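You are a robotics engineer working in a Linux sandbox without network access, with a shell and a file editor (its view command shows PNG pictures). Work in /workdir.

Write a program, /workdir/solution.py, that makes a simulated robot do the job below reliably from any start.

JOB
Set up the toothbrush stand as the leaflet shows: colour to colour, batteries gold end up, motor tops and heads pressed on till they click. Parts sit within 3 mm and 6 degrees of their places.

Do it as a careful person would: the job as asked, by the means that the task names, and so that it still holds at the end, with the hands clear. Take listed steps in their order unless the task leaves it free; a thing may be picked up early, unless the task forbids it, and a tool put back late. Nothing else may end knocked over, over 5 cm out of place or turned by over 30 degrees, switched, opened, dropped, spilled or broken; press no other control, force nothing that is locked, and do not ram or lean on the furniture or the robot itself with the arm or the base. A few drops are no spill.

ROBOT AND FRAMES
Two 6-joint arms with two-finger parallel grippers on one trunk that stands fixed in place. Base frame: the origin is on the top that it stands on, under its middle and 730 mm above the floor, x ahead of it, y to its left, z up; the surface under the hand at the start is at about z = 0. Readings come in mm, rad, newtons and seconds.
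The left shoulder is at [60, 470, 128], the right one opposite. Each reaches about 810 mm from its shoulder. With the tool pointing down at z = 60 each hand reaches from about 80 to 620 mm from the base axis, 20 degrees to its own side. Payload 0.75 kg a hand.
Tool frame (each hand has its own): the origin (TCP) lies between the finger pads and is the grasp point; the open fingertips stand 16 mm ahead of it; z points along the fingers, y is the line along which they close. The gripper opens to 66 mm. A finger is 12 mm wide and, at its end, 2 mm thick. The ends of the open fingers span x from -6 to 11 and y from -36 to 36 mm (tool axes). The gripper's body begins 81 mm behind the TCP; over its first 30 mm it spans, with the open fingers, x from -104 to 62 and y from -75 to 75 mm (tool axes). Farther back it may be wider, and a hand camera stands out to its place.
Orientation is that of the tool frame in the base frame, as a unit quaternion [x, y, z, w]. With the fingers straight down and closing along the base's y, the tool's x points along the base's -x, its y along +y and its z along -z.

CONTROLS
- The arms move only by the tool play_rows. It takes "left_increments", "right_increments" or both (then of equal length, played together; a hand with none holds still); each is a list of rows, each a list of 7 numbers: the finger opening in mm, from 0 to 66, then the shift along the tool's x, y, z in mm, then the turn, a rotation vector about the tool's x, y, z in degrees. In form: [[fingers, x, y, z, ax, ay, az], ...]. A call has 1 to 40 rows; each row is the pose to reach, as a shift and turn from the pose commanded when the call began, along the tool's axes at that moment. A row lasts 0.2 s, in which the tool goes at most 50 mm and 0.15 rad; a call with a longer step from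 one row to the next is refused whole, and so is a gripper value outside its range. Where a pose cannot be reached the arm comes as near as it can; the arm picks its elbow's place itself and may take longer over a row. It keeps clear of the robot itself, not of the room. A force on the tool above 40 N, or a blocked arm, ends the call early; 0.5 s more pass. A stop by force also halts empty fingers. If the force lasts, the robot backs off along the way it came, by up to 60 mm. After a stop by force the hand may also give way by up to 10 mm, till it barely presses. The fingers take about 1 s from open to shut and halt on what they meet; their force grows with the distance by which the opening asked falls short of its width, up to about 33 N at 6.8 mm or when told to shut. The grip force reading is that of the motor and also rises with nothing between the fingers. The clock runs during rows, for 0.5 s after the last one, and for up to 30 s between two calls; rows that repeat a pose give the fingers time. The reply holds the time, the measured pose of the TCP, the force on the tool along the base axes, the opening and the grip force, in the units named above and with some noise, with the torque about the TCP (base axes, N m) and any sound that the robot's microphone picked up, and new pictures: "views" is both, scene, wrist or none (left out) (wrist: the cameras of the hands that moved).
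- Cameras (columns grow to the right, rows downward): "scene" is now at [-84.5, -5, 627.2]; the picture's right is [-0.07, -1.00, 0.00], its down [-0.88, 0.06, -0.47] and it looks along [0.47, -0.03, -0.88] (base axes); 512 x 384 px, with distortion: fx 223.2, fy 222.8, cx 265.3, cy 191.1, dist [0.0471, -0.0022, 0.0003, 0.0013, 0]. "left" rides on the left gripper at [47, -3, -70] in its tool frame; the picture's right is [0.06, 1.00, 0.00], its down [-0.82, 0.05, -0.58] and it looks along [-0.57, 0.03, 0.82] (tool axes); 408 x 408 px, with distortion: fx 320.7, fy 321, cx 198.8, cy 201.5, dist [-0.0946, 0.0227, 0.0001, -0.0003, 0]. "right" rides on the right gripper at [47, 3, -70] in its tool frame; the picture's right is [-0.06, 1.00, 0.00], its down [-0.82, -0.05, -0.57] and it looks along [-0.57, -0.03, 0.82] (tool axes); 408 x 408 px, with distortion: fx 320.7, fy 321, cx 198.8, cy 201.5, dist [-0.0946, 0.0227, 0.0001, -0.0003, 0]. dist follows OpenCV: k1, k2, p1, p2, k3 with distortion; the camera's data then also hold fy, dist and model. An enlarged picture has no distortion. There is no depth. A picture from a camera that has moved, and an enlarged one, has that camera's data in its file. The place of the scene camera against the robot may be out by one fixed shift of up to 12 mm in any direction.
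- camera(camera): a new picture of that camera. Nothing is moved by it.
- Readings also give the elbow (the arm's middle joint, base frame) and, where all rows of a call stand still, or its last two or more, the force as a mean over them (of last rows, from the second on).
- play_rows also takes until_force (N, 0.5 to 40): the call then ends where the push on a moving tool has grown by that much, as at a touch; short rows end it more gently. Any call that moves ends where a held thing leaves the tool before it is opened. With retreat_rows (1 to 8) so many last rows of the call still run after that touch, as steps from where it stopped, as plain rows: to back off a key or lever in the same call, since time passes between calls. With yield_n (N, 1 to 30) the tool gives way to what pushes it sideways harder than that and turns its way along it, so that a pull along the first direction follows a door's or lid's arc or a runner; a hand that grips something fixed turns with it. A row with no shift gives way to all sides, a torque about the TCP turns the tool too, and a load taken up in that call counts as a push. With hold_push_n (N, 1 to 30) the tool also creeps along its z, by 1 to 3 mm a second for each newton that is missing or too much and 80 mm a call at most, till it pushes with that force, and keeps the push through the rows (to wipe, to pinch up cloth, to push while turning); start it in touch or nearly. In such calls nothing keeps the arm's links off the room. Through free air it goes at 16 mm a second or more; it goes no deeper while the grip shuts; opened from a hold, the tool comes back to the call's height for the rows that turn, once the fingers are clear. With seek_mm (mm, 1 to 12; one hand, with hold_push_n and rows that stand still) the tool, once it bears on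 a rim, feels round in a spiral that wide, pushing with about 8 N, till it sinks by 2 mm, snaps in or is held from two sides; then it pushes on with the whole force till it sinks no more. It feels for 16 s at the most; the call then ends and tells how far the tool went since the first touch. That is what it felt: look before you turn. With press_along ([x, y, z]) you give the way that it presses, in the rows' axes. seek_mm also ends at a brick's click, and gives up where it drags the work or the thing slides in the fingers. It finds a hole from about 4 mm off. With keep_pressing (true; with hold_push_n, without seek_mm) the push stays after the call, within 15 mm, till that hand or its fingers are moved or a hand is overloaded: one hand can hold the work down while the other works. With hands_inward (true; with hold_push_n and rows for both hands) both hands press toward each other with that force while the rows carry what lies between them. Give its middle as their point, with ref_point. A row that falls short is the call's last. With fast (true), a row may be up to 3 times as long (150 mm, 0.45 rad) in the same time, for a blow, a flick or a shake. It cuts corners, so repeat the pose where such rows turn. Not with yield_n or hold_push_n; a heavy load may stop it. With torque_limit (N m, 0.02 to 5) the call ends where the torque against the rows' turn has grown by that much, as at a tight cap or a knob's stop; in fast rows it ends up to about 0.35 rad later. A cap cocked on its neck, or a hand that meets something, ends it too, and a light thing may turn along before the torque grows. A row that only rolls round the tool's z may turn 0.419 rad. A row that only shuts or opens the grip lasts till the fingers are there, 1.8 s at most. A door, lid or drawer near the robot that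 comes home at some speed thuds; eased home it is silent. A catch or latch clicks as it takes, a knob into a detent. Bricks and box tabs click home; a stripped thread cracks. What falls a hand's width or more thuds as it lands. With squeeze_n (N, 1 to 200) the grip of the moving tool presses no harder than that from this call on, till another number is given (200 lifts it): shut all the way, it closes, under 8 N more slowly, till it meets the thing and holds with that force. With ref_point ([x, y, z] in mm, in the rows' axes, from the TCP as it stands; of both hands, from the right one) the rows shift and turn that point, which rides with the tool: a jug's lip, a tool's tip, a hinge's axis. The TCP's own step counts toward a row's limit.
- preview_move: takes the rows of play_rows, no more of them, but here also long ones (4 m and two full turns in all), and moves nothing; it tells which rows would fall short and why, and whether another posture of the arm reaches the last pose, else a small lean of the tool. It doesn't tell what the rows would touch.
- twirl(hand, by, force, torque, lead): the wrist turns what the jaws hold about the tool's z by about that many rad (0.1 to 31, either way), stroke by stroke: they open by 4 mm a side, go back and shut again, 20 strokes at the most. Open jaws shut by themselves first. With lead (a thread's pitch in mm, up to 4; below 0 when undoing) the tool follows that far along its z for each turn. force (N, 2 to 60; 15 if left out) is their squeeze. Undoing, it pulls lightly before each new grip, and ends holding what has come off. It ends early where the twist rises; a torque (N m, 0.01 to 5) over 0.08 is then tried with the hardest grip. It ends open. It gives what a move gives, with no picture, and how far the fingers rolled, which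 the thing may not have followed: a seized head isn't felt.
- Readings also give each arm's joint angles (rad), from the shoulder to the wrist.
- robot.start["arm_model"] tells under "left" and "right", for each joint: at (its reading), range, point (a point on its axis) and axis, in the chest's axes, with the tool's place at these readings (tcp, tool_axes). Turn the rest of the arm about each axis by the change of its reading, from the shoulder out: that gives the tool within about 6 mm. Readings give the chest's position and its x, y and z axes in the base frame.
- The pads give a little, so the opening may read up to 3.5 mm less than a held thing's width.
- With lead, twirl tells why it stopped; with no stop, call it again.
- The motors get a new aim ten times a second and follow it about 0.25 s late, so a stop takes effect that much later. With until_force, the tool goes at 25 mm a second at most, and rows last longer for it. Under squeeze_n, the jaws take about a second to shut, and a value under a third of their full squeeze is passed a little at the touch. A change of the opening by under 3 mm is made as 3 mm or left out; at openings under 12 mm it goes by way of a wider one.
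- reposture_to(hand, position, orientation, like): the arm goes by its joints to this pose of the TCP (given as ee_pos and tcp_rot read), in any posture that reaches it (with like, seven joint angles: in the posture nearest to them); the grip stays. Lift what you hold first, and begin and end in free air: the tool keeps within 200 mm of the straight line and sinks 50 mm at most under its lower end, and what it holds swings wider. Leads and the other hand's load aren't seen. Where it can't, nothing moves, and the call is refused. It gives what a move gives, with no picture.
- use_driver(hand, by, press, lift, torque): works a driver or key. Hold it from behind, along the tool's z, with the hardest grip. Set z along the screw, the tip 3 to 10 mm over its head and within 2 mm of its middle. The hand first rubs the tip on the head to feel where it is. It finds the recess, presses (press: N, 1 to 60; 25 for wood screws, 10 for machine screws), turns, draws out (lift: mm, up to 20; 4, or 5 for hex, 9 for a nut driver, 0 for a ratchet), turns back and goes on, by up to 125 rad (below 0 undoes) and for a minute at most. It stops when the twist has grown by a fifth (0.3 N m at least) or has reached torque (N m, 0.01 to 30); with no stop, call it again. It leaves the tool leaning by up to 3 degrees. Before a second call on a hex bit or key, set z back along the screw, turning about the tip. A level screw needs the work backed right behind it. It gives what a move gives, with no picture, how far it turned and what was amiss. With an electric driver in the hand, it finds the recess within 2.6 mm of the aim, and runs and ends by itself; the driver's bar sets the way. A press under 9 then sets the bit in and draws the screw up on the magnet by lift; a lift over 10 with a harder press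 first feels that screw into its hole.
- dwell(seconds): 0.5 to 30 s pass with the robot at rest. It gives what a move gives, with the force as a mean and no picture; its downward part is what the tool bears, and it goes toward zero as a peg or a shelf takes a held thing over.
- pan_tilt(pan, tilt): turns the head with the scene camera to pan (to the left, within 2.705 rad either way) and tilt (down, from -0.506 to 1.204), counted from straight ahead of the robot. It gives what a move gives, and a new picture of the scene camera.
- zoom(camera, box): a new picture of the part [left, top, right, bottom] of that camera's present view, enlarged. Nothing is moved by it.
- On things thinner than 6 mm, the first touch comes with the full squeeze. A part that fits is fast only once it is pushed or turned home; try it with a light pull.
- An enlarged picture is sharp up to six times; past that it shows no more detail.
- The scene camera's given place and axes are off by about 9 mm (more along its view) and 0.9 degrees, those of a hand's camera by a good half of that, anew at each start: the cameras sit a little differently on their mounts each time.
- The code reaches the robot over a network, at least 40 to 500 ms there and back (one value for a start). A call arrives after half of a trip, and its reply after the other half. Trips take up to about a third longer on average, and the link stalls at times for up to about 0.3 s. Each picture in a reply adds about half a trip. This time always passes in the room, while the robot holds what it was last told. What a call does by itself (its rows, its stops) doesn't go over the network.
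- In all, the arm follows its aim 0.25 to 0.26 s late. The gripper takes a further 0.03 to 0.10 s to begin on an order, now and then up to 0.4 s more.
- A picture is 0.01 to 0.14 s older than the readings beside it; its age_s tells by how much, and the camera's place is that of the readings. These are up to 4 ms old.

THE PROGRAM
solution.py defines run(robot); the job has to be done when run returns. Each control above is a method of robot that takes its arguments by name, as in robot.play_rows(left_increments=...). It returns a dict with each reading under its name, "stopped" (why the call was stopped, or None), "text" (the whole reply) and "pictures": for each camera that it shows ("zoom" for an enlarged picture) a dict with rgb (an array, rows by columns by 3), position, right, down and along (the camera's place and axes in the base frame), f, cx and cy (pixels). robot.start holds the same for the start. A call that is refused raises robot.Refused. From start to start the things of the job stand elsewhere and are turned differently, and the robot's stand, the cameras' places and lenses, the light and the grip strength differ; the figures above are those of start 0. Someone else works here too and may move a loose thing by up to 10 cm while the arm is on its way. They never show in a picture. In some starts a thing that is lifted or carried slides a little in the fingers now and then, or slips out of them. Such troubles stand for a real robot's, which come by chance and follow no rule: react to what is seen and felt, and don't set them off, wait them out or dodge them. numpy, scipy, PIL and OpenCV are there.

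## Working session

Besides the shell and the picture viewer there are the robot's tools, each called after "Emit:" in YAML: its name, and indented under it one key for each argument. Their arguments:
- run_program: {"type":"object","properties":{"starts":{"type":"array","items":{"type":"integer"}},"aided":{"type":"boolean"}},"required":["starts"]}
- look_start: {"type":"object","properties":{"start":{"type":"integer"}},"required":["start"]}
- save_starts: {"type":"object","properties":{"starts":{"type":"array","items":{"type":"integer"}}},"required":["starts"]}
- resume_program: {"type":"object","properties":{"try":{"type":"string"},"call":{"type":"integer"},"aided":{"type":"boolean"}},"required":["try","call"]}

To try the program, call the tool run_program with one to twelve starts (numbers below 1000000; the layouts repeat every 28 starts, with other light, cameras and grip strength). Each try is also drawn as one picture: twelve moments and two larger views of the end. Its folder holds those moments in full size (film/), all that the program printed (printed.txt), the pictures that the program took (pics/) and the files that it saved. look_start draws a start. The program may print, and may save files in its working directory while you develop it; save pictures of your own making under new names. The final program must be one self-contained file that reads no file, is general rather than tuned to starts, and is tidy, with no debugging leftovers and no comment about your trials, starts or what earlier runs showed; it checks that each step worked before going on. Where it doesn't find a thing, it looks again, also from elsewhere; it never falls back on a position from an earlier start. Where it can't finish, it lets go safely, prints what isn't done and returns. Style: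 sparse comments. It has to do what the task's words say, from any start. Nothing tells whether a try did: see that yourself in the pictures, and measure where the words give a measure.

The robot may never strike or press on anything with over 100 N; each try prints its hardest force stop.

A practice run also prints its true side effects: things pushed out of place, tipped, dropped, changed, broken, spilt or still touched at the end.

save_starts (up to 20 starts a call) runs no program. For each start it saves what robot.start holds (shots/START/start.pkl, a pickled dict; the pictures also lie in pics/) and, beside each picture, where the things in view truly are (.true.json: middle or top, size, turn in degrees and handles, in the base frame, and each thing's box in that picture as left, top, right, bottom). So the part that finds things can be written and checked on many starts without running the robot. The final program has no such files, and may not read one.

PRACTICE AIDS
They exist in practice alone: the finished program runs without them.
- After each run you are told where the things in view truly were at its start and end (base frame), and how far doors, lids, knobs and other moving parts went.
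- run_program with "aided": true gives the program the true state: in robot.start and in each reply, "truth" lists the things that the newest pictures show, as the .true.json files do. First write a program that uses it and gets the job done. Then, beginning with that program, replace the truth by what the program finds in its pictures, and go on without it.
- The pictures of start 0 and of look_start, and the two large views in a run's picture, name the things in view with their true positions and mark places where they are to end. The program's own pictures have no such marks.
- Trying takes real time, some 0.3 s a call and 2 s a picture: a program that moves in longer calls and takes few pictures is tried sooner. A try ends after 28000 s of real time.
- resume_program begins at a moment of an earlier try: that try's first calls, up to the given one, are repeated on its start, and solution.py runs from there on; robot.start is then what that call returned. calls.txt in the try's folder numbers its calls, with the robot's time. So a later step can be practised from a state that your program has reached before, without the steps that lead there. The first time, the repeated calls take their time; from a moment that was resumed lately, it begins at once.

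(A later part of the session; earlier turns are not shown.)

```bash
cd /workdir && cat src/07_hand.py
```

```text
# Moving a hand and taking pictures.

FULL_OPENING = 66.0
STIFFNESS = np.array([87, 265, 227, 45, 75, 25]) * 1000.0  # of the joints, in N mm per rad


class Stopped(Trouble):
    """The robot ended a move early."""


def weight_levers(q):
    """The torque of the arm's own weight on each joint, in units of about 1 N m."""
    frames = links(q)
    elbow, wrist, tool = frames[2][:3, 3], frames[3][:3, 3], frames[6][:3, 3]
    masses = [(1, 0.8, elbow / 2), (3, 0.9, (elbow + wrist) / 2), (6, 1.0, 0.6 * wrist + 0.4 * tool)]
    motion = twists(q)
    return sum(-0.00981 * mass * (motion[2] + np.cross(motion[3:].T, at)[:, 2]) * (np.arange(6) < n + 1)
               for n, mass, at in masses)


class Lag:
    """Learns how far each joint rests from its command: sag, a bias and a band of friction."""

    def __init__(self):
        self.terms = np.array([[0, 0, 0.2], [0.12, 0, 0.55], [0.14, 0, 0.45],
                               [0.5, 0, 0.15], [0.3, 0, 0.15], [0, 0, 0.3]]) * DEG
        self.P = np.array([np.diag(np.array([sag, 0.2, 0.12]) * DEG) ** 2
                           for sag in (0, 0.04, 0.04, 0.3, 0.3, 0)])

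    @staticmethod
    def features(q, way):
        return np.c_[weight_levers(q), np.ones(6), -way]

    def at(self, q, way):
        return (self.terms * self.features(q, way)).sum(1)

    def learn(self, q, way, lag):
        self.P[:, 1, 1] += (0.04 * DEG) ** 2
        x = self.features(q, way)
        Px = (self.P @ x[..., None])[..., 0]
        gain = Px / ((Px * x).sum(1) + (0.1 * DEG) ** 2)[:, None] * (np.abs(way) > 0.9)[:, None]
        self.terms += gain * np.clip(lag - self.at(q, way), -0.6 * DEG, 0.6 * DEG)[:, None]
        self.P -= gain[:, :, None] * Px[:, None]


class Hand(Arm):
    def __init__(self, belief, robot, side):
        super().__init__(belief, robot.start, side)
        self.robot, self.pair = robot, [self]
        self.lag = Lag()
        self.aim, self.clicked = None, False
        self.grip = self.width = FULL_OPENING
        self.park = pose(DOWN, (250, self.sign * 470, 270))

    def call(self, name, **arguments):
        try:
            reply = getattr(self.robot, name)(**arguments)
        except self.robot.Refused as refusal:
            self.aim = None
            raise Stopped(refusal) from None
        self.clicked |= any(word in str(reply.get("heard")) for word in ("snap", "click"))
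        if name != "zoom":
            for hand in self.pair:
                hand.read(reply)
        return reply

    def resync(self):
        """Makes the commanded pose known by commanding the present one outright."""
        aim = self.mount @ links(self.q - self.lag.at(self.q, np.zeros(6)))[-1]
        self.call("reposture_to", hand=self.side, position=aim[:3, 3].tolist(),
                  orientation=Rotation.from_matrix(aim[:3, :3]).as_quat().tolist())
        self.aim = aim

    def play(self, aims, grips, **options):
        """Plays poses for the motors, each with an opening."""
        lead = difference(self.aim, aims[0])
        count = int(max(np.linalg.norm(lead[:3]) / 45, np.linalg.norm(lead[3:]) / 0.14))
        if count:
            shares = np.arange(1, count + 1)[:, None] / (count + 1)
            aims, grips = np.vstack([nudged(self.aim, shares * lead), aims]), np.r_[[self.grip] * count, grips]
        for first in range(0, len(aims), 40):
            steps = inverse(self.aim) @ aims[first:first + 40]
            rows = np.c_[np.clip(grips[first:first + 40], 0, FULL_OPENING), steps[:, :3, 3],
                         turn_of(steps[:, :3, :3]) / DEG]
            reply = self.call("play_rows", **{self.side + "_increments": rows.tolist()}, **options)
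            self.aim, self.grip = aims[first:first + 40][-1], rows[-1, 0]
            if reply["stopped"] or "out of reach" in reply["text"]:
                self.aim = None
                raise Stopped(reply["stopped"] or "out of reach")
        return reply

    def drive(self, path, speed=1.0, grip=None, free=True):
        """Goes through joint readings, with the commands set off by the expected lag."""
        if self.aim is None:
            self.resync()
        path = np.vstack([self.q, np.clip(path, LOW + 2 * DEG, HIGH - 2 * DEG)])
        steps = (lambda T: inverse(T[:-1]) @ T[1:])(links(path)[-1])
        lengths = np.max([np.linalg.norm(steps[:, :3, 3], axis=1) / 36,
                          np.linalg.norm(turn_of(steps[:, :3, :3]), axis=1) / 0.11,
                          np.abs(np.diff(path, axis=0)).max(1) / 0.16], 0) / speed + 1e-6
        total = lengths.sum()
        pace = np.ones(int(total + 1 + 1.4 * (total > 1)))
        pace[[0, -1]] = 0.3
        way, aims, before = np.zeros(6), [], self.q
        for s in np.cumsum(pace) / pace.sum() * total:
            q = np.array([np.interp(s, np.r_[0, np.cumsum(lengths)], column) for column in path.T])
            way = np.clip(way + (q - before) / (0.04 * DEG), -1, 1)
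            aims.append(q - self.lag.at(q, way))
            before = q
        grip = self.grip if grip is None else grip
        aims.append(aims[-1])
        reply = self.play(self.mount @ links(np.array(aims))[-1], np.full(len(aims), grip))
        lag = wrap(self.q - aims[-1])
        if np.abs(lag - self.lag.at(self.q, way)).max() > 5 * DEG:
            note('DESYNC', lag / DEG)  #D
            self.aim = None
            raise Stopped("the " + self.side + " hand does not follow")
        if free:
            self.lag.learn(self.q, way, lag)
        return reply

    def push(self, q, at, force):
        """Stays at the readings q and bears down on the point `at` with about that force."""
        motion = twists(q + self.offset())
        lever = motion[2] + np.cross(motion[3:].T, point(inverse(self.parent.pose()), at))[:, 2]
        torque = -force * lever
        aim = q - self.lag.at(q, np.clip(torque / 1000, -1, 1)) + torque / STIFFNESS
        if self.aim is None:
            self.resync()
        self.play(self.mount @ links(np.array([aim] * 3))[-1], [self.grip] * 3)

    def line(self, T, start=None):
        """Joint readings along the straight way to a true pose."""
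        start = self.pose() if start is None else start
        step = difference(start, T)
        count = 1 + int(max(np.linalg.norm(step[:3]) / 12, np.linalg.norm(step[3:]) / 0.08))
        return self.solve(nudged(start, np.linspace(0, 1, count + 1)[1:, None] * step))

    def error(self, T, at=np.zeros(3)):
        """How far the tool's point `at` and its axes are from where T would have them."""
        return (np.linalg.norm(point(T, at) - point(self.pose(), at)),
                np.linalg.norm(difference(self.pose(), T)[3:]))

    def settle(self, T, within=0.7, at=np.zeros(3), speed=0.5):
        for _ in range(6):
            far, turned = self.error(T, at)
            if far < within and turned < within * DEG:
                return True
            self.drive(self.line(T), speed)
        return self.error(T, at)[0] < 2 * within

    def set_grip(self, opening, **options):
        if self.aim is None:
            self.resync()
        aim = self.mount @ links(self.q - self.lag.at(self.q, np.zeros(6)))[-1]
        return self.play(np.array([aim] * 4), [self.grip] + [opening] * 3, **options)

    def view(self, at=None, zoom=1.0):
        """A picture from the hand's camera, enlarged about a point of the base frame."""
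        f, centre = self.lens
        size = np.array(self.robot.start["pictures"][self.side]["rgb"].shape[1::-1])
        half = size / zoom / 2
        if at is not None:
            seen = point(inverse(self.camera.pose()), at)
            centre = centre + f * seen[:2] / max(seen[2], 1)
        centre = np.clip(centre, half, size - half)
        box_ = np.r_[centre - half, centre + half].tolist()
        picture = self.call("zoom", camera=self.side, box=box_)["pictures"]["zoom"]
        self.set_reading(seen_from(picture) @ inverse(self.eye))
        return View(self.camera, picture["rgb"], picture["f"], (picture["cx"], picture["cy"]))


class Head(Frame):
    """The scene camera, turned once to where it has the whole table in view."""

    def __init__(self, belief, robot):
        self.robot = robot
        self.wide = robot.pan_tilt(pan=0.15, tilt=1.0)["pictures"]["scene"]
        super().__init__(belief, None, seen_from(self.wide), spread(8, 0.8))

    def view(self, points, f=1100):
        """An enlarged view that takes in the points, stitched from as many pictures as needed."""
        seen = apply(inverse(self.pose()), points)
        seen = (seen[:, :2] / seen[:, 2:]).clip([-1, -0.55], [1, 0.55]) * f
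        wide = self.wide
        tile = np.array(wide["rgb"].shape[1::-1])
        count = np.ceil((np.ptp(seen, axis=0) + 60 * (f < 1000)) / (tile - 24)).astype(int).clip(1)
        size = count * (tile - 24)
        centre = size / 2 - (seen.min(0) + seen.max(0)) / 2
        whole = np.zeros((size[1], size[0], 3), np.float32)
        for place in itertools.product(*map(range, count)):
            ray = ((np.array(place) + 0.5) * (tile - 24) - centre) / f
            k1, k2 = wide["dist"][:2]
            at = wide["f"] * ray * (1 + k1 * (ray @ ray) + k2 * (ray @ ray) ** 2) + (wide["cx"], wide["cy"])
            half = tile * wide["f"] / f / 2
            at = np.clip(at, half, tile - half)
            picture = self.robot.zoom(camera="scene", box=np.r_[at - half, at + half].tolist())["pictures"]["zoom"]
            scale = f / picture["f"]
            to_whole = np.c_[np.eye(2) * scale, centre - scale * np.array([picture["cx"], picture["cy"]])]
            layer = cv2.warpAffine(np.float32(picture["rgb"]) + 1, to_whole, tuple(size),
                                   flags=cv2.INTER_LINEAR, borderValue=(np.nan,) * 3)
            new = ~np.isnan(layer[..., 0])
            shared = new & (whole[..., 0] > 0)
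            gain = whole[shared].mean(0) / layer[shared].mean(0) if shared.sum() > 200 else 1
            whole[new] = layer[new] * gain
        return View(self, np.uint8(whole.clip(0, 255)), f, centre)
```

```bash
cd /workdir && cat src/08_plan.py
```

```text
# Planning: grasps, places to set a part down on the way, and routes that keep clear.

TURNS = flat(0, 0, np.arange(24)[:, None] * 15 * DEG)
BODY = np.array(  # spheres (x, y, z, radius) round the rail, the cameras and the wrist
    [(x, y, -90, 17) for x in (-20, -2, 16) for y in range(-60, 61, 20)]
    + [(51, y, -83, 17) for y in (-6, 6)] + [(34, 0, -92, 14)]
    + [(x, y, z, 20) for x, z in ((-88, -108), (-88, -122), (-64, -112), (-40, -110)) for y in (-9, 9)]
    + [(0, 0, z, 42) for z in (-125, -160, -200)], float)
GRASPS = {  # heights on the axis with their costs, bites (how far the fingers pass the axis), squeeze
    "beaker": ({62: 0, 48: 0.2, 30: 1}, (9, 6), 18),
    "tube": ({88: 0, 65: 0.2, 40: 0.5}, (8, 5.5), 20),
    "handle": ({70: 0, 58: 0.2, 42: 0.4, 15: 1}, (9, 6), 30),
    "battery": ({45: 0, 36: 1, 22: 1}, (6.5, 4.6), 25),
    "top": ({21: 0, 14: 0.2, 54: 4}, (9, 6), 33),
    "head": ({13: 0, 9: 0.5}, (6.5, 4.6), 33)}
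TILTS = np.array([0] + [s * a for a in (15, 30, 40, 50, 60, 75, 90, 115, 135) for s in (-1, 1)]) * DEG
EYE, SIGHT = np.array([47.0, 0, -70]), unit(np.array([-0.33, 0, 0.94]))
GAP = 5.0
RELAY_COST = 5.0


@functools.lru_cache(64)
def hand_spheres(opening):
    """Points on the fingers and spheres round the rest of the hand, in the tool frame."""
    z = np.array([16, 11, 5, -2, -10, -18, -27, -36, -46, -58, -70])
    x0, x1, inner, outer = (np.interp(-z, [-16, 36, 50, 75], column) for column in
                            ([-1.4, -20.2, -26, -26], [8.5, 23, 30, 32], [0, 5.1, 6.3, 6.3], [1.8, 23.3, 29, 32]))
    finger = [np.c_[x0 + (x1 - x0) * a, side * (opening / 2 + y), z, 0 * z]
              for a in (0, 0.5, 1) for y in (inner, outer) for side in (1, -1)]
    return np.vstack(finger + [BODY])


def grasp_width(part, grasps):
    """How wide the part is between the fingers, for tool poses in its frame."""
    height = point(grasps, (3.5, 0, 12))[..., 2]
    if part.kind != "tube":
        return 2 * np.interp(height, *part.girth.T)
    thin, wide = (np.interp(height, TUBE[:, 0], TUBE[:, k]) for k in (1, 2))
    return 2 * np.hypot(thin * grasps[..., 0, 1], (wide + 1.5) * grasps[..., 1, 1])


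def grasp_table(part):
    """Tool poses in the part's frame, by variant and azimuth, with their costs."""
    heights, bites, _ = GRASPS[part.kind]
    tools, costs = [], []
    for (height, cost), tilt, bite in itertools.product(heights.items(), TILTS, bites):
        depth = min((bite - 5 * abs(np.cos(tilt))) / max(abs(np.sin(tilt)), 0.01), bites[0])
        if bite == bites[0] or abs(tilt) > 35 * DEG:
            R = turn(EY * tilt) @ DOWN
            tools.append(pose(R, EZ * height - R @ [3.5, 0, 16 - max(depth, 0)]))
            costs.append(cost + 0.7 * (bite != bites[0]))
    up = part.pose()[2, :3]
    level = np.arctan2(up[1], up[0]) if part.kind != "tube" and abs(up[2]) < 0.9 else 0
    tools = TURNS @ flat(0, 0, level) @ np.array(tools)[:, None]
    costs = np.array(costs)[:, None] + np.zeros(len(TURNS))
    across = np.abs(tools[..., 0, 1])
    tips = point(tools, (3.5, 0, 12))[..., 2]
    if part.kind in ("top", "head", "battery"):
        sights = [unit(point(tools, EYE - EZ * back) - part.spot)[..., 2] for back in (0, 45)]
        costs += np.maximum(16 - np.arccos(np.abs(sights).max(0)) / DEG, 0) / 2
    if part.kind == "handle" and part.faced:
        costs[(across > 0.7) & (np.abs(tips - 54) < 11)] = np.inf
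    if part.kind == "tube":
        costs += 2.5 * across * (tips > 45)
        costs[np.minimum(across, np.abs(tools[..., 1, 1])) > 0.1 + 0.3 * (tips < 45)] = np.inf
    for width in np.unique(grasp_width(part, tools).round()):
        at = grasp_width(part, tools).round() == width
        spheres = hand_spheres(width)
        spheres = spheres[spheres[:, 2] < -5]
        points = apply(tools[at], spheres[:, :3])
        room = np.min([block_distance(block, points) for block in part.shape.blocks], 0) - spheres[:, 3]
        costs[at] += np.where(room.min(1) < -0.5, np.inf, 0)
    return tools, costs


def opening_for(part, grasps):
    """An opening with which the fingers pass all that the part has above the grasp."""
    width = grasp_width(part, grasps)
    across, along = np.abs(grasps[..., 0, 1]), np.abs(grasps[..., 1, 1])
    passes = np.abs(grasps[..., 2, 2]) > 0.8
    if part.kind == "head":
        width = np.maximum(width, 2 * (10.5 * across + 7 * along) * passes + 2)
    if part.kind == "tube":
        width = np.maximum(width, 43 * along * passes)
    return np.minimum(np.ceil(width / 2 + GAP) * 2, FULL_OPENING)


class Planner:
    def __init__(self, scene):
        self.scene = scene
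        self.own = [post(0, z, r, at=arm.mount[:2, 3]) for arm in scene.arms
                    for z, r in ((30, 108), (190, 80))] + [post(0, 700, 45, at=(-20, 0))]

    def room(self, points, radii, but=(), most=20.0):
        """The least distance of each row of spheres from the table and all that stands on it."""
        radii = np.broadcast_to(radii, points.shape[:-1])
        room = np.minimum(points[..., 2] - radii + 1.5, most)
        near = points[..., 2] - radii < 220 + most
        for thing in self.scene.known(but):
            corners = apply(thing.pose(), thing.shape.corners[::4])
            low, high = corners.min(0) - most - 5, corners.max(0) + most + 5
            at = near.copy() if thing is not self.scene.leaflet else np.ones_like(near)
            for k in range(3):
                at &= (points[..., k] + radii > low[k]) & (points[..., k] - radii < high[k])
            if at.any():
                gap = thing.distance(points[at]) - radii[at] + 1.5 * (thing in self.scene.boards)
                room[at] = np.minimum(room[at], gap - 4 * (thing is self.scene.leaflet))
        at = points[..., 0] - radii < 170 + most
        for block in self.own:
            room[at] = np.minimum(room[at], block_distance(block, points[at]) - radii[at])
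        return room.min(-1)

    def hand_room(self, tools, opening, but=()):
        spheres = hand_spheres(opening)
        return self.room(apply(tools, spheres[:, :3]), spheres[:, 3], but)

    @staticmethod
    def posture_cost(hand, tools, lift=45, slack=0):
        cost = 0
        for T in (tools, moved(tools, EZ * lift)):
            q = hand.solve(T)
            far = np.linalg.norm(point(T, -EZ * HAND) - hand.mount[:3, 3], axis=-1)
            margin = np.minimum(q - LOW, HIGH - q).min(-1)
            margin = np.minimum(margin, q[..., 4] - 12 * DEG)
            bad = (far > 590 + 2 * slack) | (margin < (8 - slack) * DEG) | (np.abs(q[..., 0]) > 2.0)
            cost = cost + np.where(bad, np.inf, np.maximum(far - 550, 0) / 50
                                   + np.maximum(25 * DEG - margin, 0) * 2 + 0.15 * q[..., 3] ** 2
                                   + 0.02 * q[..., 5] ** 2 + np.maximum(0.7 - q[..., 4], 0) * 2)
        return cost

    def tool_costs(self, tools, openings, but, base=0, slack=0):
        """For each hand, the cost of having the tool at these poses; `slack` eases the limits."""
        costs = np.full((2,) + tools.shape[:-2], np.inf)
        at = np.isfinite(base + np.zeros(tools.shape[:-2])) & (tools[..., 2, 2] < 0.05 + slack / 30)
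        at &= point(tools, (-30, 0, -95))[..., 2] > 40 - 2 * slack
        costs[:, at] = [self.posture_cost(hand, tools[at], slack=slack) for hand in self.scene.arms]
        openings = np.broadcast_to(openings, at.shape)
        for opening in np.unique(openings[at]):
            at = np.isfinite(costs).any(0) & (openings == opening)
            if at.any():
                room = self.hand_room(tools[at], opening, but)
                costs[:, at] += np.where(room > 1.5 - slack, 12 / np.maximum(room, 1) ** 1.5, np.inf)
        return costs

    def spots(self, part, goal):
        """Free places on flat ground: near the part, near its goal and between the arms."""
        scene = self.scene
        grid = np.mgrid[130:471:15, -440:561:15, :1].reshape(3, -1).T.astype(float)
        grid = grid[scene.on_table(grid, 60)]
        span = part.girth[:, 1].max() + 12
        grid[:, 2] = scene.ground(grid)
        grid = grid[(scene.ground(grid, span) == scene.ground(grid, -span)) & (grid[:, 2] < PLATE_Z)]
        over = grid[:, None] + EZ * [[14], [60]]
        room = np.min([t.distance(over[:, 0] + EZ * 0).clip(0, 120) if t not in scene.boards else
                       np.min([block_distance(b, apply(inverse(t.pose()), over[:, 0]))
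                               for b in t.shape.blocks[1:]], 0) + 25
                       for t in scene.known([part])] + [block_distance(b, over[:, 1]) for b in self.own], 0)
        here, there = part.pose()[:3, 3], goal[:3, 3]
        spots = []
        for anchor in (here, (here + there) / 2, there, (200, 0, 0), (220, 120, 0), (220, -120, 0)):
            merit = np.where(room > span + 12, room.clip(0, 90), -np.inf) \
                - 0.25 * np.linalg.norm(grid - anchor, axis=1)
            if np.isfinite(merit.max()):
                spots.append(grid[merit.argmax()])
                room[np.linalg.norm(grid - spots[-1], axis=1) < 50] = 0
        return spots

    def taking_costs(self, part, grasps, base, but):
        """For each hand, the cost of these grasps of the part where it is now."""
        tools = part.pose() @ grasps
        costs = self.tool_costs(tools, opening_for(part, grasps), but, base) + base

        def apart(T):
            return np.linalg.norm(tools[..., :3, :3] - T[:3, :3], axis=(2, 3))

        costs += [0.05 * apart(hand.pose()) for hand in self.scene.arms]
        return costs + sum(3 * (apart(failed) < 0.5) for failed in part.shunned)

    def plan_twist(self, part):
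        """The best grasp for turning a part where it stands, in the form that plan() gives."""
        grasps, base = grasp_table(part)
        costs = self.taking_costs(part, grasps, base, [part]) + 2 * (1 + grasps[..., 2, 2]) \
            + (1 + unit(point(grasps, EYE)[..., :2])[..., 0])
        k, v, a = np.unravel_index(costs.argmin(), costs.shape)
        return costs.min(), self.scene.arms[k], grasps[v, a], None

    def plan(self, part, goal, aside=False, ignore=()):
        """The cheapest way to bring the part to the goal; with `aside`, via some free place.

        Returns the cost, the hand, the grasp, and the poses to go on to, each with the cost
        that is left from there. The first of these poses are the goal's TURNS.
        """
        but = [part, *ignore]
        grasps, base = grasp_table(part)
        openings = opening_for(part, grasps)
        tilt = np.arctan2(grasps[:, 0, 2, 0], -grasps[:, 0, 2, 2])[:, None]
        take = self.taking_costs(part, grasps, base, but)
        if not np.isfinite(take).any():
            return np.inf, None, None, None
        rolled = (np.arange(24)[:, None] + np.arange(24)) % 24
        poses, tables, left = [], [], []

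        def add(T, extra, cost_left):
            costs = self.tool_costs(T @ grasps, openings, but, np.where(np.isfinite(base).any(1), 0, np.inf)[:, None])
            poses.append(T @ TURNS)
            tables.append(np.moveaxis((costs + extra)[..., rolled], 2, 0))
            left.append(np.full(24, float(cost_left)))

        def best():
            for _ in range(3):
                held = np.array([(t + v[:, None, None, None]).min(0) for t, v in zip(tables, left)])
                for t, v in list(zip(tables, left))[1:]:
                    np.minimum(v, (t + base + held.min(0)).min((1, 2, 3)) + RELAY_COST, out=v)
            total = take + held[int(aside):].min(0, initial=np.inf)
            k, v, a = np.unravel_index(total.argmin(), take.shape)
            rest = np.concatenate([left[0] + (np.inf if aside else 0)] + left[1:])
            return total.min(), self.scene.arms[k], grasps[v, a], (np.vstack(poses), rest)

        add(goal, insertion_cost(part, grasps), 0)
        step = 12 if part.kind == "tube" else 1 if part.kind in ("beaker", "battery", "top") else 24
        left[0][np.arange(24) % step > 0] = np.inf
        if best()[0] < RELAY_COST + 1.5:
            return best()
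        spots, unknown = self.spots(part, goal), 4 * RELAY_COST if aside else np.inf
        for spot in spots:
            add(pose(p=spot), 0.3 * tilt ** 2, unknown)
        if best()[0] > 3 * RELAY_COST + aside * RELAY_COST:
            for spot, heading in itertools.product(spots[:3], TURNS[::3]):
                add(lying(part, heading, spot), 1.0, unknown + RELAY_COST)
        return best()

    def way_out(self, T, opening, but=()):
        """The direction in which the open hand comes free best: back along the fingers, or up."""
        ways = unit(np.array([-T[:3, 2], EZ - T[:3, 2], EZ]))
        tools = moved(T, ways[:, None] * np.arange(8, 50, 8)[:, None])
        room = self.hand_room(tools, opening, but).min(1).clip(None, 6) - [0, 0.5, 1]
        room -= 20 * np.isinf([self.posture_cost(hand, tools[:, -1], 0) for hand in self.scene.arms]).all(0)
        return ways[room.argmax()]

    def carried(self, hand, opening):
        """The spheres of the hand and of what it holds."""
        spheres = hand_spheres(round(opening))
        if hand.held:
            beads, radii = hand.held.beads()
            spheres = np.vstack([spheres, np.c_[apply(hand.held.local, beads), radii * 1.2 + 1]])
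        return spheres

    def route(self, hand, T, opening):
        """Joint readings for a way to the tool pose T that keeps clear of everything."""
        spheres, start = self.carried(hand, opening), hand.pose()

        def raised(T, lift):
            T = moved(T, EZ * lift)
            x, y, z = point(T, -EZ * HAND) - hand.mount[:3, 3]
            excess = np.hypot(x, y) - np.sqrt(max(594 ** 2 - z * z, 1))
            return moved(T, -unit(np.array([x, y, 0])) * max(excess, 0)) if lift else T

        def between(a, b):
            return np.linspace(a, b, 2 + int(np.abs(b - a).max() / 0.03))[1:]

        ways = []
        for lifts in sorted(itertools.product((0, 30, 70, 120, 180), repeat=2), key=sum):
            a, b = raised(start, lifts[0]), raised(T, lifts[1])
            path = np.vstack([hand.line(a), between(hand.solve(a), hand.solve(b)), hand.line(T, b)])
            path = np.vstack([hand.q, np.clip(path, LOW + 2 * DEG, HIGH - 2 * DEG)])
            if np.abs(np.diff(path, axis=0)).max() > 0.5:
                continue
            frames = [hand.parent.pose() @ F for F in links(path + hand.offset())]
            points = apply(frames[-1], spheres[:, :3])
            room = self.room(points, spheres[:, 3], [hand.held])
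            room = np.minimum(room, self.room(apply(frames[2], EX * [[150], [200], [250]]), 38, [hand.held]))
            gone = np.r_[0, np.cumsum(np.linalg.norm(np.diff(points, axis=0), axis=2).max(1))]
            need = np.minimum(room[0] + 0.15 * (gone - 30).clip(0), room[-1] + 0.15 * (gone[-1] - gone - 30).clip(0))
            ways.append(((room - need.clip(None, 16)).min(), (room - need.clip(None, 2)).min(), path))
            if ways[-1][0] > -1:
                return path
        _, least, path = max(ways, key=lambda way: way[0], default=(0, -9, None))
        if least < -1.5:
            note('route', len(ways), least, start[:3, 3], T[:3, 3])  #D
            raise Trouble("no free way for the " + hand.side + " hand")
        return path

    def viewpoint(self, at, side=None, busy=None, shunned=(), ranges=(165, 210)):
        """A hand and a tool pose from which its camera sees a point, if given from that side."""
        best = np.inf, None, None
        around, tilt, far = (v.ravel() for v in np.meshgrid(
            np.arange(24) * 15 * DEG, np.array([10, -5, -20]) * DEG, ranges))
        R = about(EZ, around) @ about(EY, tilt) @ DOWN
        sight = R @ SIGHT
        tools = pose(R, at - sight * far[:, None] - R @ EYE)
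        room = self.hand_room(tools, FULL_OPENING)
        cost = np.where(room > 15, far / 200, np.inf)
        steps = at - sight[:, None] * np.arange(35, 140, 8)[:, None]
        cost += 3 * (self.room(steps, 0, self.scene.boards) < 8)
        if side is not None:
            cost += 6 * (1 + unit(sight * [1, 1, 0]) @ side) + 3 * (1 + sight @ side)
        for T in shunned:
            cost += 5 * np.maximum(unit(sight * [1, 1, 0]) @ unit(T[:3, :3] @ SIGHT * [1, 1, 0]) - 0.5, 0)
        for hand in self.scene.arms:
            costs = cost + self.posture_cost(hand, tools, 0) + 0.2 * (hand is not busy)
            if costs.min() < best[0]:
                best = costs.min(), hand, tools[costs.argmin()]
        return best[1:]


def lying(part, heading, spot):
    """The pose of a part that lies on its side at a spot."""
    T = heading @ pose(turn(EY * (np.pi / 2 - 0.053 * (part.kind == "beaker"))))
    return moved(T, spot + EZ * np.interp(part.shape.middle[2], *part.girth.T)
                 - T[:3, :3] @ part.shape.middle)


def insertion_cost(part, grasps):
    """A tool that is near the part's axis pushes straight, and its camera has to see the seat."""
    tilt = np.arctan2(grasps[..., 2, 0], -grasps[..., 2, 2])
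    cost = (tilt / (30 * DEG)) ** 2 * {"top": 2.5, "head": 1.5}.get(part.kind, 0.6)
    x, _, z = np.moveaxis(point(inverse(grasps), -6 * EZ) - EYE, -1, 0)
    cost += (np.maximum(np.abs(np.arctan2(-x, z) - 35 * DEG) - 22 * DEG, 0) / (4 * DEG)) ** 2
    if part.kind == "handle":
        cost += 0.6 * (1 + unit(point(grasps, EYE)[..., :2])[..., 0])
    if part.kind == "top":
        cost += np.where(point(grasps, (3.5, 0, 12))[..., 2] > 35, np.inf, 0)
    return cost + 3 * np.maximum(tilt, 0)
```

```bash
cd /workdir && cat src/09_job.py
```

```text
# The job.

STEPS = (("beaker", "tube"), ("handle",), ("battery",), ("top",), ("head",))
SEAT_Z = {"battery": 42.0, "top": 77.5, "head": 45.0}
ENTRY = {"beaker": 8.0, "tube": 16.0, "handle": 28.0, "battery": 36.0, "top": 14.5, "head": 14.0}
SYMMETRY = {"handle": 2 * np.pi, "head": 2 * np.pi, "tube": np.pi}
SNAPPING = ("top", "head")
TABLE = np.array([[120, -480, 0], [120, 620, 0], [580, -480, 60], [580, 640, 60]])
MAX_TURNS = 10


class Job:
    def __init__(self, robot):
        self.belief = Belief()
        self.hands = [Hand(self.belief, robot, side) for side in ("left", "right")]
        for hand in self.hands:
            hand.pair = self.hands
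        self.head = Head(self.belief, robot)
        self.scene = Scene(self.belief, self.head, self.hands)
        self.planner = Planner(self.scene)
        self.busy = None

    def part(self, kind, colour):
        return next((p for p in self.scene.parts if (p.kind, p.colour) == (kind, colour)), None)

    def seat(self, part):
        """The thing that takes the part, and the pose that the part is to have."""
        stand = self.scene.stand
        if part.kind in SEAT_Z:
            base = self.part("top" if part.kind == "head" else "handle", part.colour or "red")
            at = EZ * SEAT_Z[part.kind]
            T = base.pose() if base.state == "set" else self.seat(base)[1]
        else:
            base, T, spots = stand, stand.pose(), {"beaker": BEAKER_AT, "tube": TUBE_AT}
            at = (*(spots.get(part.kind) or (SOCKET_X, ROW[part.colour])), FLOOR_Z)
        return base, pose(frame(T[:3, 2], stand.pose()[:3, 0]), point(T, at))

    def offset(self, part):
        """How far the part is from its seat: sideways, upward, in tilt and in turn."""
        T = inverse(self.seat(part)[1]) @ part.pose()
        turned = wrap(yaw_of(T), SYMMETRY[part.kind]) if part.kind in SYMMETRY else 0.0
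        return np.hypot(*point(T, EZ * ENTRY[part.kind])[:2]), T[2, 3], tilt_of(T), turned

    def is_seated(self, part):
        aside, up, tilt, _ = self.offset(part)
        return aside < 5 and up < 3.5 and tilt < 6 * DEG

    # Looking

    def survey(self):
        """Checks with the scene camera that all is still in place, and seeks what is not."""
        scene, view = self.scene, self.head.view(TABLE)
        if scene.top is None:
            scene.find_table(view)
        seen = scene.observe(view)
        if scene.stand.state != "lost" and not seen[scene.stand] and scene.search_again(view, scene.stand):
            seen = scene.observe(view)
        for part in scene.parts:
            if seen.get(part) is False and part.state == "loose":
                part.state = "lost"
                note('LOST', part.name)  #D
        for thing in scene.fixtures + scene.parts:
            if thing.state == "lost":
                scene.search(view, thing)
        note('survey', snap(scene, view, '', seen), 'missing', [t.name for t in scene.fixtures + scene.parts if t.state == 'lost'])  #D

    def glance(self):
        """A quick check that no loose part has left its place."""
        loose = [part for part in self.scene.parts if part.state == "loose"]
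        view = self.head.view(np.array([point(part.pose(), part.spot) for part in loose]), 600)
        for part in loose:
            if self.scene.has_gone(view, part):
                note('GLANCE', part.name, snap(self.scene, view, 'glance'))  #D
                raise Trouble("the " + part.name + " has been moved")

    def look(self, hand, thing, zoom=1.0, at=None):
        """Takes a picture with the hand's camera. Returns whether the thing is where it should be."""
        view = hand.view(point(thing.pose(), thing.shape.middle if at is None else at), zoom)
        before = dump_look(self.scene, view, hand, thing)  #D
        if not hand.held and zoom == 1:
            self.scene.see_fingers(view, hand)
        if hand.held:
            hand.held.loosen(spread(0.2, [0.4, 0.4, 0.4 * (not hand.held.shape.is_round)]),
                             pose(p=inverse(hand.held.local)[:3, 3]))
        seen = self.scene.observe(view, thing)
        report_look(self.scene, view, hand, thing, seen, before)  #D
        if not seen.get(thing) and thing.state == "loose" and thing.parent is None and thing in self.scene.parts:
            found = self.scene.search_again(view, thing)
            note('  searched', found, snap(self.scene, view, 'again'))  #D
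            return found or seen.get(thing)
        return seen.get(thing)

    def confirm(self, hand, part, zoom=1.0, at=None):
        seen = self.look(hand, part, zoom, at)
        if seen is False:
            self.lose(part)
            raise Trouble("the " + part.name + " has gone")
        return seen

    def lose(self, part):
        part.hang_on(None)
        part.state = "lost"
        for hand in self.hands:
            hand.held = None if hand.held is part else hand.held

    def calibrate(self, hand):
        """Shows the stand to the hand's camera in several postures, to learn the arm's errors."""
        stand = self.scene.stand
        middle = point(stand.pose(), (-10, 0, 20))
        heading = np.arctan2(*(middle - hand.mount[:3, 3])[1::-1])
        for roll, lean, far in ((0, 0, 310), (70, 15, 270), (-70, 15, 270), (0, -15, 290)):
            R = turn(EZ * heading) @ turn(EY * -lean * DEG) @ turn(EZ * roll * DEG) @ DOWN
            T = pose(R, middle - R @ (EYE + far * SIGHT))
            if np.isfinite(self.planner.posture_cost(hand, T, 0)) \
                    and self.planner.hand_room(T, FULL_OPENING) > 18:
                self.travel(hand, T, FULL_OPENING)
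                self.look(hand, stand)
        note('calibrated', hand.errors[:6] / DEG, hand.camera.local[:3, 3] - hand.eye[:3, 3])  #D

    def inspect(self, part):
        """Looks at a part from close by, and from more sides until its front is known."""
        tried = []
        for _ in range(4):
            side = None
            if not part.faced and not part.unseen.all():
                side = unit(part.pose()[:3, :3] @ CIRCLE[part.unseen].sum(0))
            elif part.state == "set":
                side = -self.scene.stand.pose()[:3, 0]
            hand, T = self.planner.viewpoint(point(part.pose(), part.spot), side, self.busy, tried)
            if hand is None or side is not None and side[2] < -0.5:
                return
            self.travel(hand, T, FULL_OPENING)
            tried.append(T)
            if self.confirm(hand, part) and part.faced:
                return

    def seek(self, part):
        """Looks for a lost part with the hands' cameras: where it was last, then all round."""
        scene, last = self.scene, part.pose()[:3, 3] * [1, 1, 0]
        places = [last] * 2 * int(last.any())
        for thing in scene.known(scene.parts + [scene.leaflet]):
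            places += list(apply(thing.pose(), np.array([[50, 60, 0], [50, -60, 0], [-70, 0, 0]])))
        tried = []
        for place in places:
            hand, T = self.planner.viewpoint(place, None, self.busy, tried[-1:], (230, 290))
            if hand:
                self.travel(hand, T, FULL_OPENING)
                tried.append(T)
                view = hand.view()
                scene.observe(view)
                found = scene.search(view, part)
                note('  seek', part.name, found, snap(scene, view, 'seek'))  #D
                if found:
                    return
        part.turns += MAX_TURNS // 2

    # Moving

    def park(self):
        if self.busy:
            self.travel(self.busy, self.busy.park, FULL_OPENING)
        self.busy = None

    def travel(self, hand, T, opening):
        if self.busy is not hand:
            self.park()
        self.busy = hand
        path = self.planner.route(hand, T, max(opening, hand.opening))
        hand.drive(path, 0.8 if hand.held else 1, None if hand.held else opening)

    def grasp(self, part, plan):
        """Shuts a hand on the part as plan() advises. Returns the hand and the rest of the plan."""
        seen = False
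        for attempt in range(3):
            cost, hand, grasp, onward = plan()
            if np.isinf(cost):
                raise Trouble("no grasp for the " + part.name)
            width = grasp_width(part, grasp)
            opening = opening_for(part, grasp)
            way = self.planner.way_out(part.pose() @ grasp, opening)
            hover = moved(part.pose() @ grasp, way * 45)
            note('plan %s cost %.1f %s tilt %d at %.0f' % (part.name, cost, hand.side, np.arctan2(grasp[2, 0], -grasp[2, 2]) / DEG, point(grasp, (3.5, 0, 12))[2]), 'room %.1f' % self.planner.hand_room(part.pose() @ grasp, opening, [part]))  #D
            far, turned = hand.error(hover)
            if far < 10 and turned < 0.1 and abs(hand.grip - opening) < 3:
                break
            self.travel(hand, hover, opening)
            if part.state == "loose" and not attempt:
                self.glance()
            seen = self.confirm(hand, part)
        part.shunned.append(hand.pose())
        for far, within in ((18, 2.5), (0, 1.5)):
            hand.settle(moved(part.pose() @ grasp, way * far), within, speed=0.3)
            seen = self.confirm(hand, part, 1.4) or seen
            if not seen and len(part.shunned) < 3:
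                raise Trouble("the " + part.name + " cannot be made out")
            if hand.error(moved(part.pose() @ grasp, way * far))[0] > 8:
                raise Trouble("the " + part.name + " has moved")
        hand.settle(part.pose() @ grasp, 1.5, speed=0.3)
        note('at grasp', difference(part.pose() @ grasp, hand.pose()) / spread(1, 1))  #D
        reply = hand.set_grip(0, squeeze_n=GRASPS[part.kind][2])
        note('closed %.1f want %.1f' % (hand.opening, width), reply[hand.side + '_grasp_force'])  #D
        if not max(width - 5, 1) < hand.opening < width + 2.5:
            hand.set_grip(opening)
            raise Trouble("missed the " + part.name)
        self.hold(hand, part)
        return hand, onward

    @staticmethod
    def hold(hand, part):
        """The fingers have shut on the part, which centres it between them."""
        T = inverse(hand.pose()) @ part.pose()
        height = point(inverse(T), (3.5, 0, 10))[2]
        pinch = pose(frame(T[:3, 2] * [1, 0, 1], np.cross(EY, T[:3, 2])), point(T, EZ * height) * [1, 0, 1])
        R = frame(pinch[:3, 2], T[:3, 0])
        part.put(hand, pose(R, pinch[:3, 3] - R[:, 2] * height))
        part.loosen(spread([1.5, 0.4, 1.5], [1, 3, 0 if part.shape.is_round else 3]),
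                    inverse(part.local) @ pinch)
        part.state, hand.held, hand.width, hand.clicked = "held", part, hand.opening, False

    def choose(self, hand, poses, left):
        """Which of the poses suits the part as it now sits in the hand."""
        part = hand.held
        tools = poses @ inverse(part.local)
        opening = opening_for(part, inverse(part.local))
        costs = self.planner.tool_costs(tools, opening, [part], left, 3)[self.hands.index(hand)] + left
        costs += 0.05 * np.linalg.norm(tools[:, :3, :3] - hand.pose()[:3, :3], axis=(1, 2))
        if np.isinf(costs.min()):
            raise Trouble("nowhere to put the " + part.name)
        return costs.argmin()

    def lower(self, hand, place, entry):
        """Lowers the held part to the pose that place() gives, which it enters by `entry`."""
        part = hand.held
        within = 1.0 if entry and part.kind == "head" else 1.8

        def tool(height):
            return place() @ pose(p=EZ * height) @ inverse(part.local)

        def off():
            return difference(place(), part.pose())

        def hover():
            for _ in range(6):
                if np.hypot(*off()[:2]) > 10 or np.linalg.norm(off()[3:]) > 12 * DEG:
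                    self.travel(hand, tool(entry + 25), hand.opening)
                    self.confirm(hand, part)
                hand.drive(hand.line(tool(entry + 6)), 0.3)
                self.confirm(hand, part, 1.3, np.zeros(3))
                note(' hover', off() / spread(1, 1))  #D
                miss = max(np.hypot(*off()[:2]) / within, np.linalg.norm(off()[3:]) / (1.5 * DEG))
                if miss < 1:
                    break
            if miss > 2.5:
                raise Trouble("the " + part.name + " cannot be lined up")

        self.travel(hand, tool(entry + 25), hand.opening)
        self.confirm(hand, part)
        for _ in range(6):
            hover()
            hand.drive(hand.line(tool(entry - 8 if entry else -2)), 0.15, free=False)
            note(' entered', off() / spread(1, 1), hand.force)  #D
            if not entry:
                return
            if off()[2] < entry - 3 and np.hypot(*off()[:2]) < 4:
                hand.drive(hand.line(tool(1 if part.kind == "battery" else -2)), 0.2, free=False)
                note(' down', off() / spread(1, 1), hand.force)  #D
                return
            hand.drive(hand.line(moved(hand.pose(), EZ * (entry + 6 - off()[2]))), 0.3)
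            self.seat(part)[0].loosen(spread([0.3, 0.3, 0], [0.3, 0.3, 0.3]))
        raise Trouble("the " + part.name + " does not go in")

    def press(self, hand):
        """Pushes the held part straight down, harder and harder, until it clicks."""
        q, part = hand.q, hand.held
        for force in (6, 10, 14, 18, 23, 29):
            if not hand.clicked:
                hand.push(q, part.pose()[:3, 3], force)
                note(' press', force, difference(self.seat(part)[1], part.pose()) / spread(1, 1), hand.force, 'dq', (hand.q - q) / DEG)  #D

    def release(self, hand, base):
        part = hand.held
        opening = max(opening_for(part, inverse(part.local)), min(hand.opening + 9, FULL_OPENING))
        hand.set_grip(opening)
        part.hang_on(base)
        part.loosen(spread(0.7, [1.5, 1.5, 0 if part.shape.is_round else 1.5]))
        part.state, hand.held = "loose", None
        way = self.planner.way_out(hand.pose(), opening)
        hand.drive(hand.line(moved(hand.pose(), way * 45)), 0.4)

    def bring(self, part, aside=False):
        """Moves the part one stage on: to its seat, or to where it can be gripped anew."""
        if not part.faced or tilt_of(part.pose()) > 0.1:
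            self.inspect(part)
        hand, (poses, left) = self.grasp(
            part, lambda: self.planner.plan(part, self.seat(part)[1], aside or not part.faced))
        hand.drive(hand.line(moved(hand.pose(), EZ * 40)), 0.4)
        self.confirm(hand, part, 1.3)
        left[:len(TURNS)] += insertion_cost(part, inverse(part.local))
        k = self.choose(hand, poses, left)
        note('goes to', k // 24, poses[k][:3, 3], 'left %.1f' % left[k])  #D
        if k < len(TURNS):
            self.insert(hand, TURNS[k])
        else:
            self.lower(hand, lambda: poses[k], 0)
            self.release(hand, None)
            self.confirm(hand, part)
        part.shunned.pop()

    def insert(self, hand, turned):
        part = hand.held
        self.lower(hand, lambda: self.seat(part)[1] @ turned, ENTRY[part.kind])
        if part.kind in SNAPPING:
            self.press(hand)
        self.scene.stand.loosen(spread([0.4, 0.4, 0], [0, 0, 0.2]))
        self.release(hand, self.seat(part)[0])
        self.check(hand, part, hand.clicked)

    def check(self, hand, part, clicked):
        """Sees whether the part that was just let go is in its seat."""
        if clicked:
            self.settle_in(part)
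        if not self.look(hand, part) and not clicked:
            self.inspect(part)
        note('SET', part.name, np.divide(self.offset(part), [1, 1, DEG, DEG]), clicked)  #D
        if not clicked:
            if part.kind in SNAPPING or not self.is_seated(part):
                part.hang_on(None)
                raise Trouble("the " + part.name + " is not home")
            self.settle_in(part)

    def settle_in(self, part):
        """Takes in that the part is in its seat, which leaves it little play."""
        base, seat = self.seat(part)
        part.hang_on(base)
        T = inverse(base.pose()) @ seat @ flat(0, 0, yaw_of(inverse(seat) @ part.pose()))
        play = {"beaker": 1.0, "tube": 1.5, "handle": 0.8, "battery": 0.6}.get(part.kind, 0.3)
        H = np.eye(6)[:5] / spread([play / 2, play / 2, 0.3], play)[:5, None]
        self.belief.fuse(base, part, T, H, np.zeros(5), np.eye(5))
        part.state = "set"

    def twist(self, part, riders):
        """Turns a part in its seat, with the parts that ride on it, until they face the front."""
        def error():
            turns = [self.offset(p)[3] for p in [part] + riders if p.kind in SYMMETRY]
            return (max(turns) + min(turns)) / 2

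        hand, _ = self.grasp(part, lambda: self.planner.plan_twist(part))
        for _ in range(3):
            hand.drive(hand.line(part.pose() @ flat(0, 0, -error()) @ inverse(part.local)), 0.2, free=False)
            self.look(hand, part, 1.3)
            note(' twisted', error() / DEG)  #D
            if abs(error()) < DEG:
                break
        self.release(hand, self.scene.stand)
        self.check(hand, part, False)
        note('TWISTED', part.name, error() / DEG)  #D

    def put_down(self, hand):
        """Sets the held part down at a free place: upright, lying, or else as it hangs."""
        part = hand.held
        R = part.pose()[:3, :3]
        hanging = pose(R, -EZ * (part.shape.corners @ R[2]).min())
        poses = np.array([(pose(p=spot) @ TURNS, [lying(part, T, spot) for T in TURNS], moved(TURNS @ hanging, spot))
                          for spot in self.planner.spots(part, part.pose())]).reshape(-1, 4, 4)
        left = np.resize(np.repeat([0.0, 4.0, 8.0], len(TURNS)), len(poses))
        place = poses[self.choose(hand, poses, left)]
        self.lower(hand, lambda: place, 0)
        self.release(hand, None)
        self.confirm(hand, part)

    def recover(self):
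        """After a trouble: gets the hand empty and free, and takes stock."""
        hand = self.busy
        if hand:
            part = hand.held
            if part and hand.opening < hand.width / 2:
                self.lose(part)
            elif part and (hand.clicked or any(p.parent is part for p in self.scene.parts)):
                self.release(hand, self.seat(part)[0])
                self.settle_in(part)
            hand.drive(hand.line(moved(hand.pose(), EZ * 45)), 0.4)
            if hand.held:
                self.confirm(hand, part)
                self.put_down(hand)
        self.park()
        self.survey()

    # Deciding

    def is_due(self, part):
        """Whether all that has to be under the part is in place."""
        below = {"battery": ["handle"], "top": ["handle", "battery"], "head": ["top"]}.get(part.kind, [])
        return all(p and p.state == "set" for p in (self.part(kind, part.colour) for kind in below))

    def due_parts(self):
        """The parts of the first step that is not done and can still be worked at."""
        cells = [p for p in self.scene.parts if p.kind == "battery"]
        filled = [p.colour for p in cells if p.state == "set"]
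        empty = [c for c in COLOURS if c not in filled and self.part("handle", c).state == "set"]
        for cell in cells:
            if cell.state != "set":
                cell.colour = empty[0] if empty else None
        for kinds in STEPS:
            parts = [p for p in self.scene.parts if p.kind in kinds and p.state != "set"
                     and p.turns < MAX_TURNS and self.is_due(p)]
            if parts:
                return parts
        return []

    def askew(self):
        """A set part that does not face the front, with the parts that ride on it."""
        for part in self.scene.parts:
            if part.kind in ("handle", "tube") and part.state == "set" and part.turns < MAX_TURNS:
                riders = [p for p in self.scene.parts if p.state == "set" and part in (p.parent, p.parent.parent)]
                turns = [self.offset(p)[3] for p in [part] + riders if p.kind in SYMMETRY]
                if np.abs(turns).max() > 3.5 * DEG and abs(max(turns) + min(turns)) > 3 * DEG:
                    return part, riders
        return None, []

    def in_the_way(self, part):
        """A loose part that blocks the part's seat, or else one that keeps the hands off it."""
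        goal = self.seat(part)[1]
        others = [p for p in self.scene.parts if p is not part and p.state == "loose" and p.turns < MAX_TURNS]
        column = apply(goal, np.vstack([part.shape.skin[0][::3] + EZ * z for z in (0, 30)]))
        for other in others:
            if other.distance(column).min() < 4:
                return other
        return None

    def neighbour_to_move(self, part):
        goal, middle = self.seat(part)[1], point(part.pose(), part.shape.middle)
        others = [p for p in self.scene.parts if p is not part and p.state == "loose" and p.turns < MAX_TURNS]
        gaps = {p: p.distance(np.array([middle, goal[:3, 3]])).min() for p in others}
        near = sorted((p for p in others if gaps[p] < 110), key=gaps.get)
        for group in [[p] for p in near] + [near] * bool(near):
            if np.isfinite(self.planner.plan(part, goal, ignore=group)[0]):
                for other in group:
                    if np.isfinite(self.planner.plan(other, self.seat(other)[1], True)[0]):
                        return other
        return None

    def step(self):
        """Does the next thing that is to be done. False if there is none."""
        parts = self.due_parts()
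        part, riders = self.askew()
        if part:
            checkpoint(self, part)  #D
            part.turns += 2
            self.twist(part, riders)
        elif any(p.state == "loose" for p in parts):
            costs = {p: self.planner.plan(p, self.seat(p)[1])[0] for p in parts if p.state == "loose"}
            part = min(costs, key=lambda p: (bool(self.in_the_way(p)), costs[p], p.turns))
            checkpoint(self, part)  #D
            part.turns += 1
            other = self.in_the_way(part) or np.isinf(costs[part]) and self.neighbour_to_move(part)
            if other:
                note('ASIDE', other.name)  #D
                other.turns += 1
            self.bring(other or part, bool(other))
        elif parts:
            checkpoint(self, parts[0])  #D
            parts[0].turns += 1
            self.seek(parts[0])
        return bool(part or parts)

    def prepare(self):
        for hand in self.hands:
            hand.drive(hand.line(hand.park))
        self.survey()
        for hand in self.hands:
            self.calibrate(hand)

    def work(self):
        troubles, upset = 0, False
        while troubles < 40:
            try:
                if upset:
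                    self.recover()
                upset = False
                if not self.step():
                    return
            except Trouble as trouble:
                note('TROUBLE', trouble)  #D
                troubles, upset = troubles + 1, True


def run(robot):
    job = Job(robot)
    job.prepare()
    job.work()
    job.park()
```

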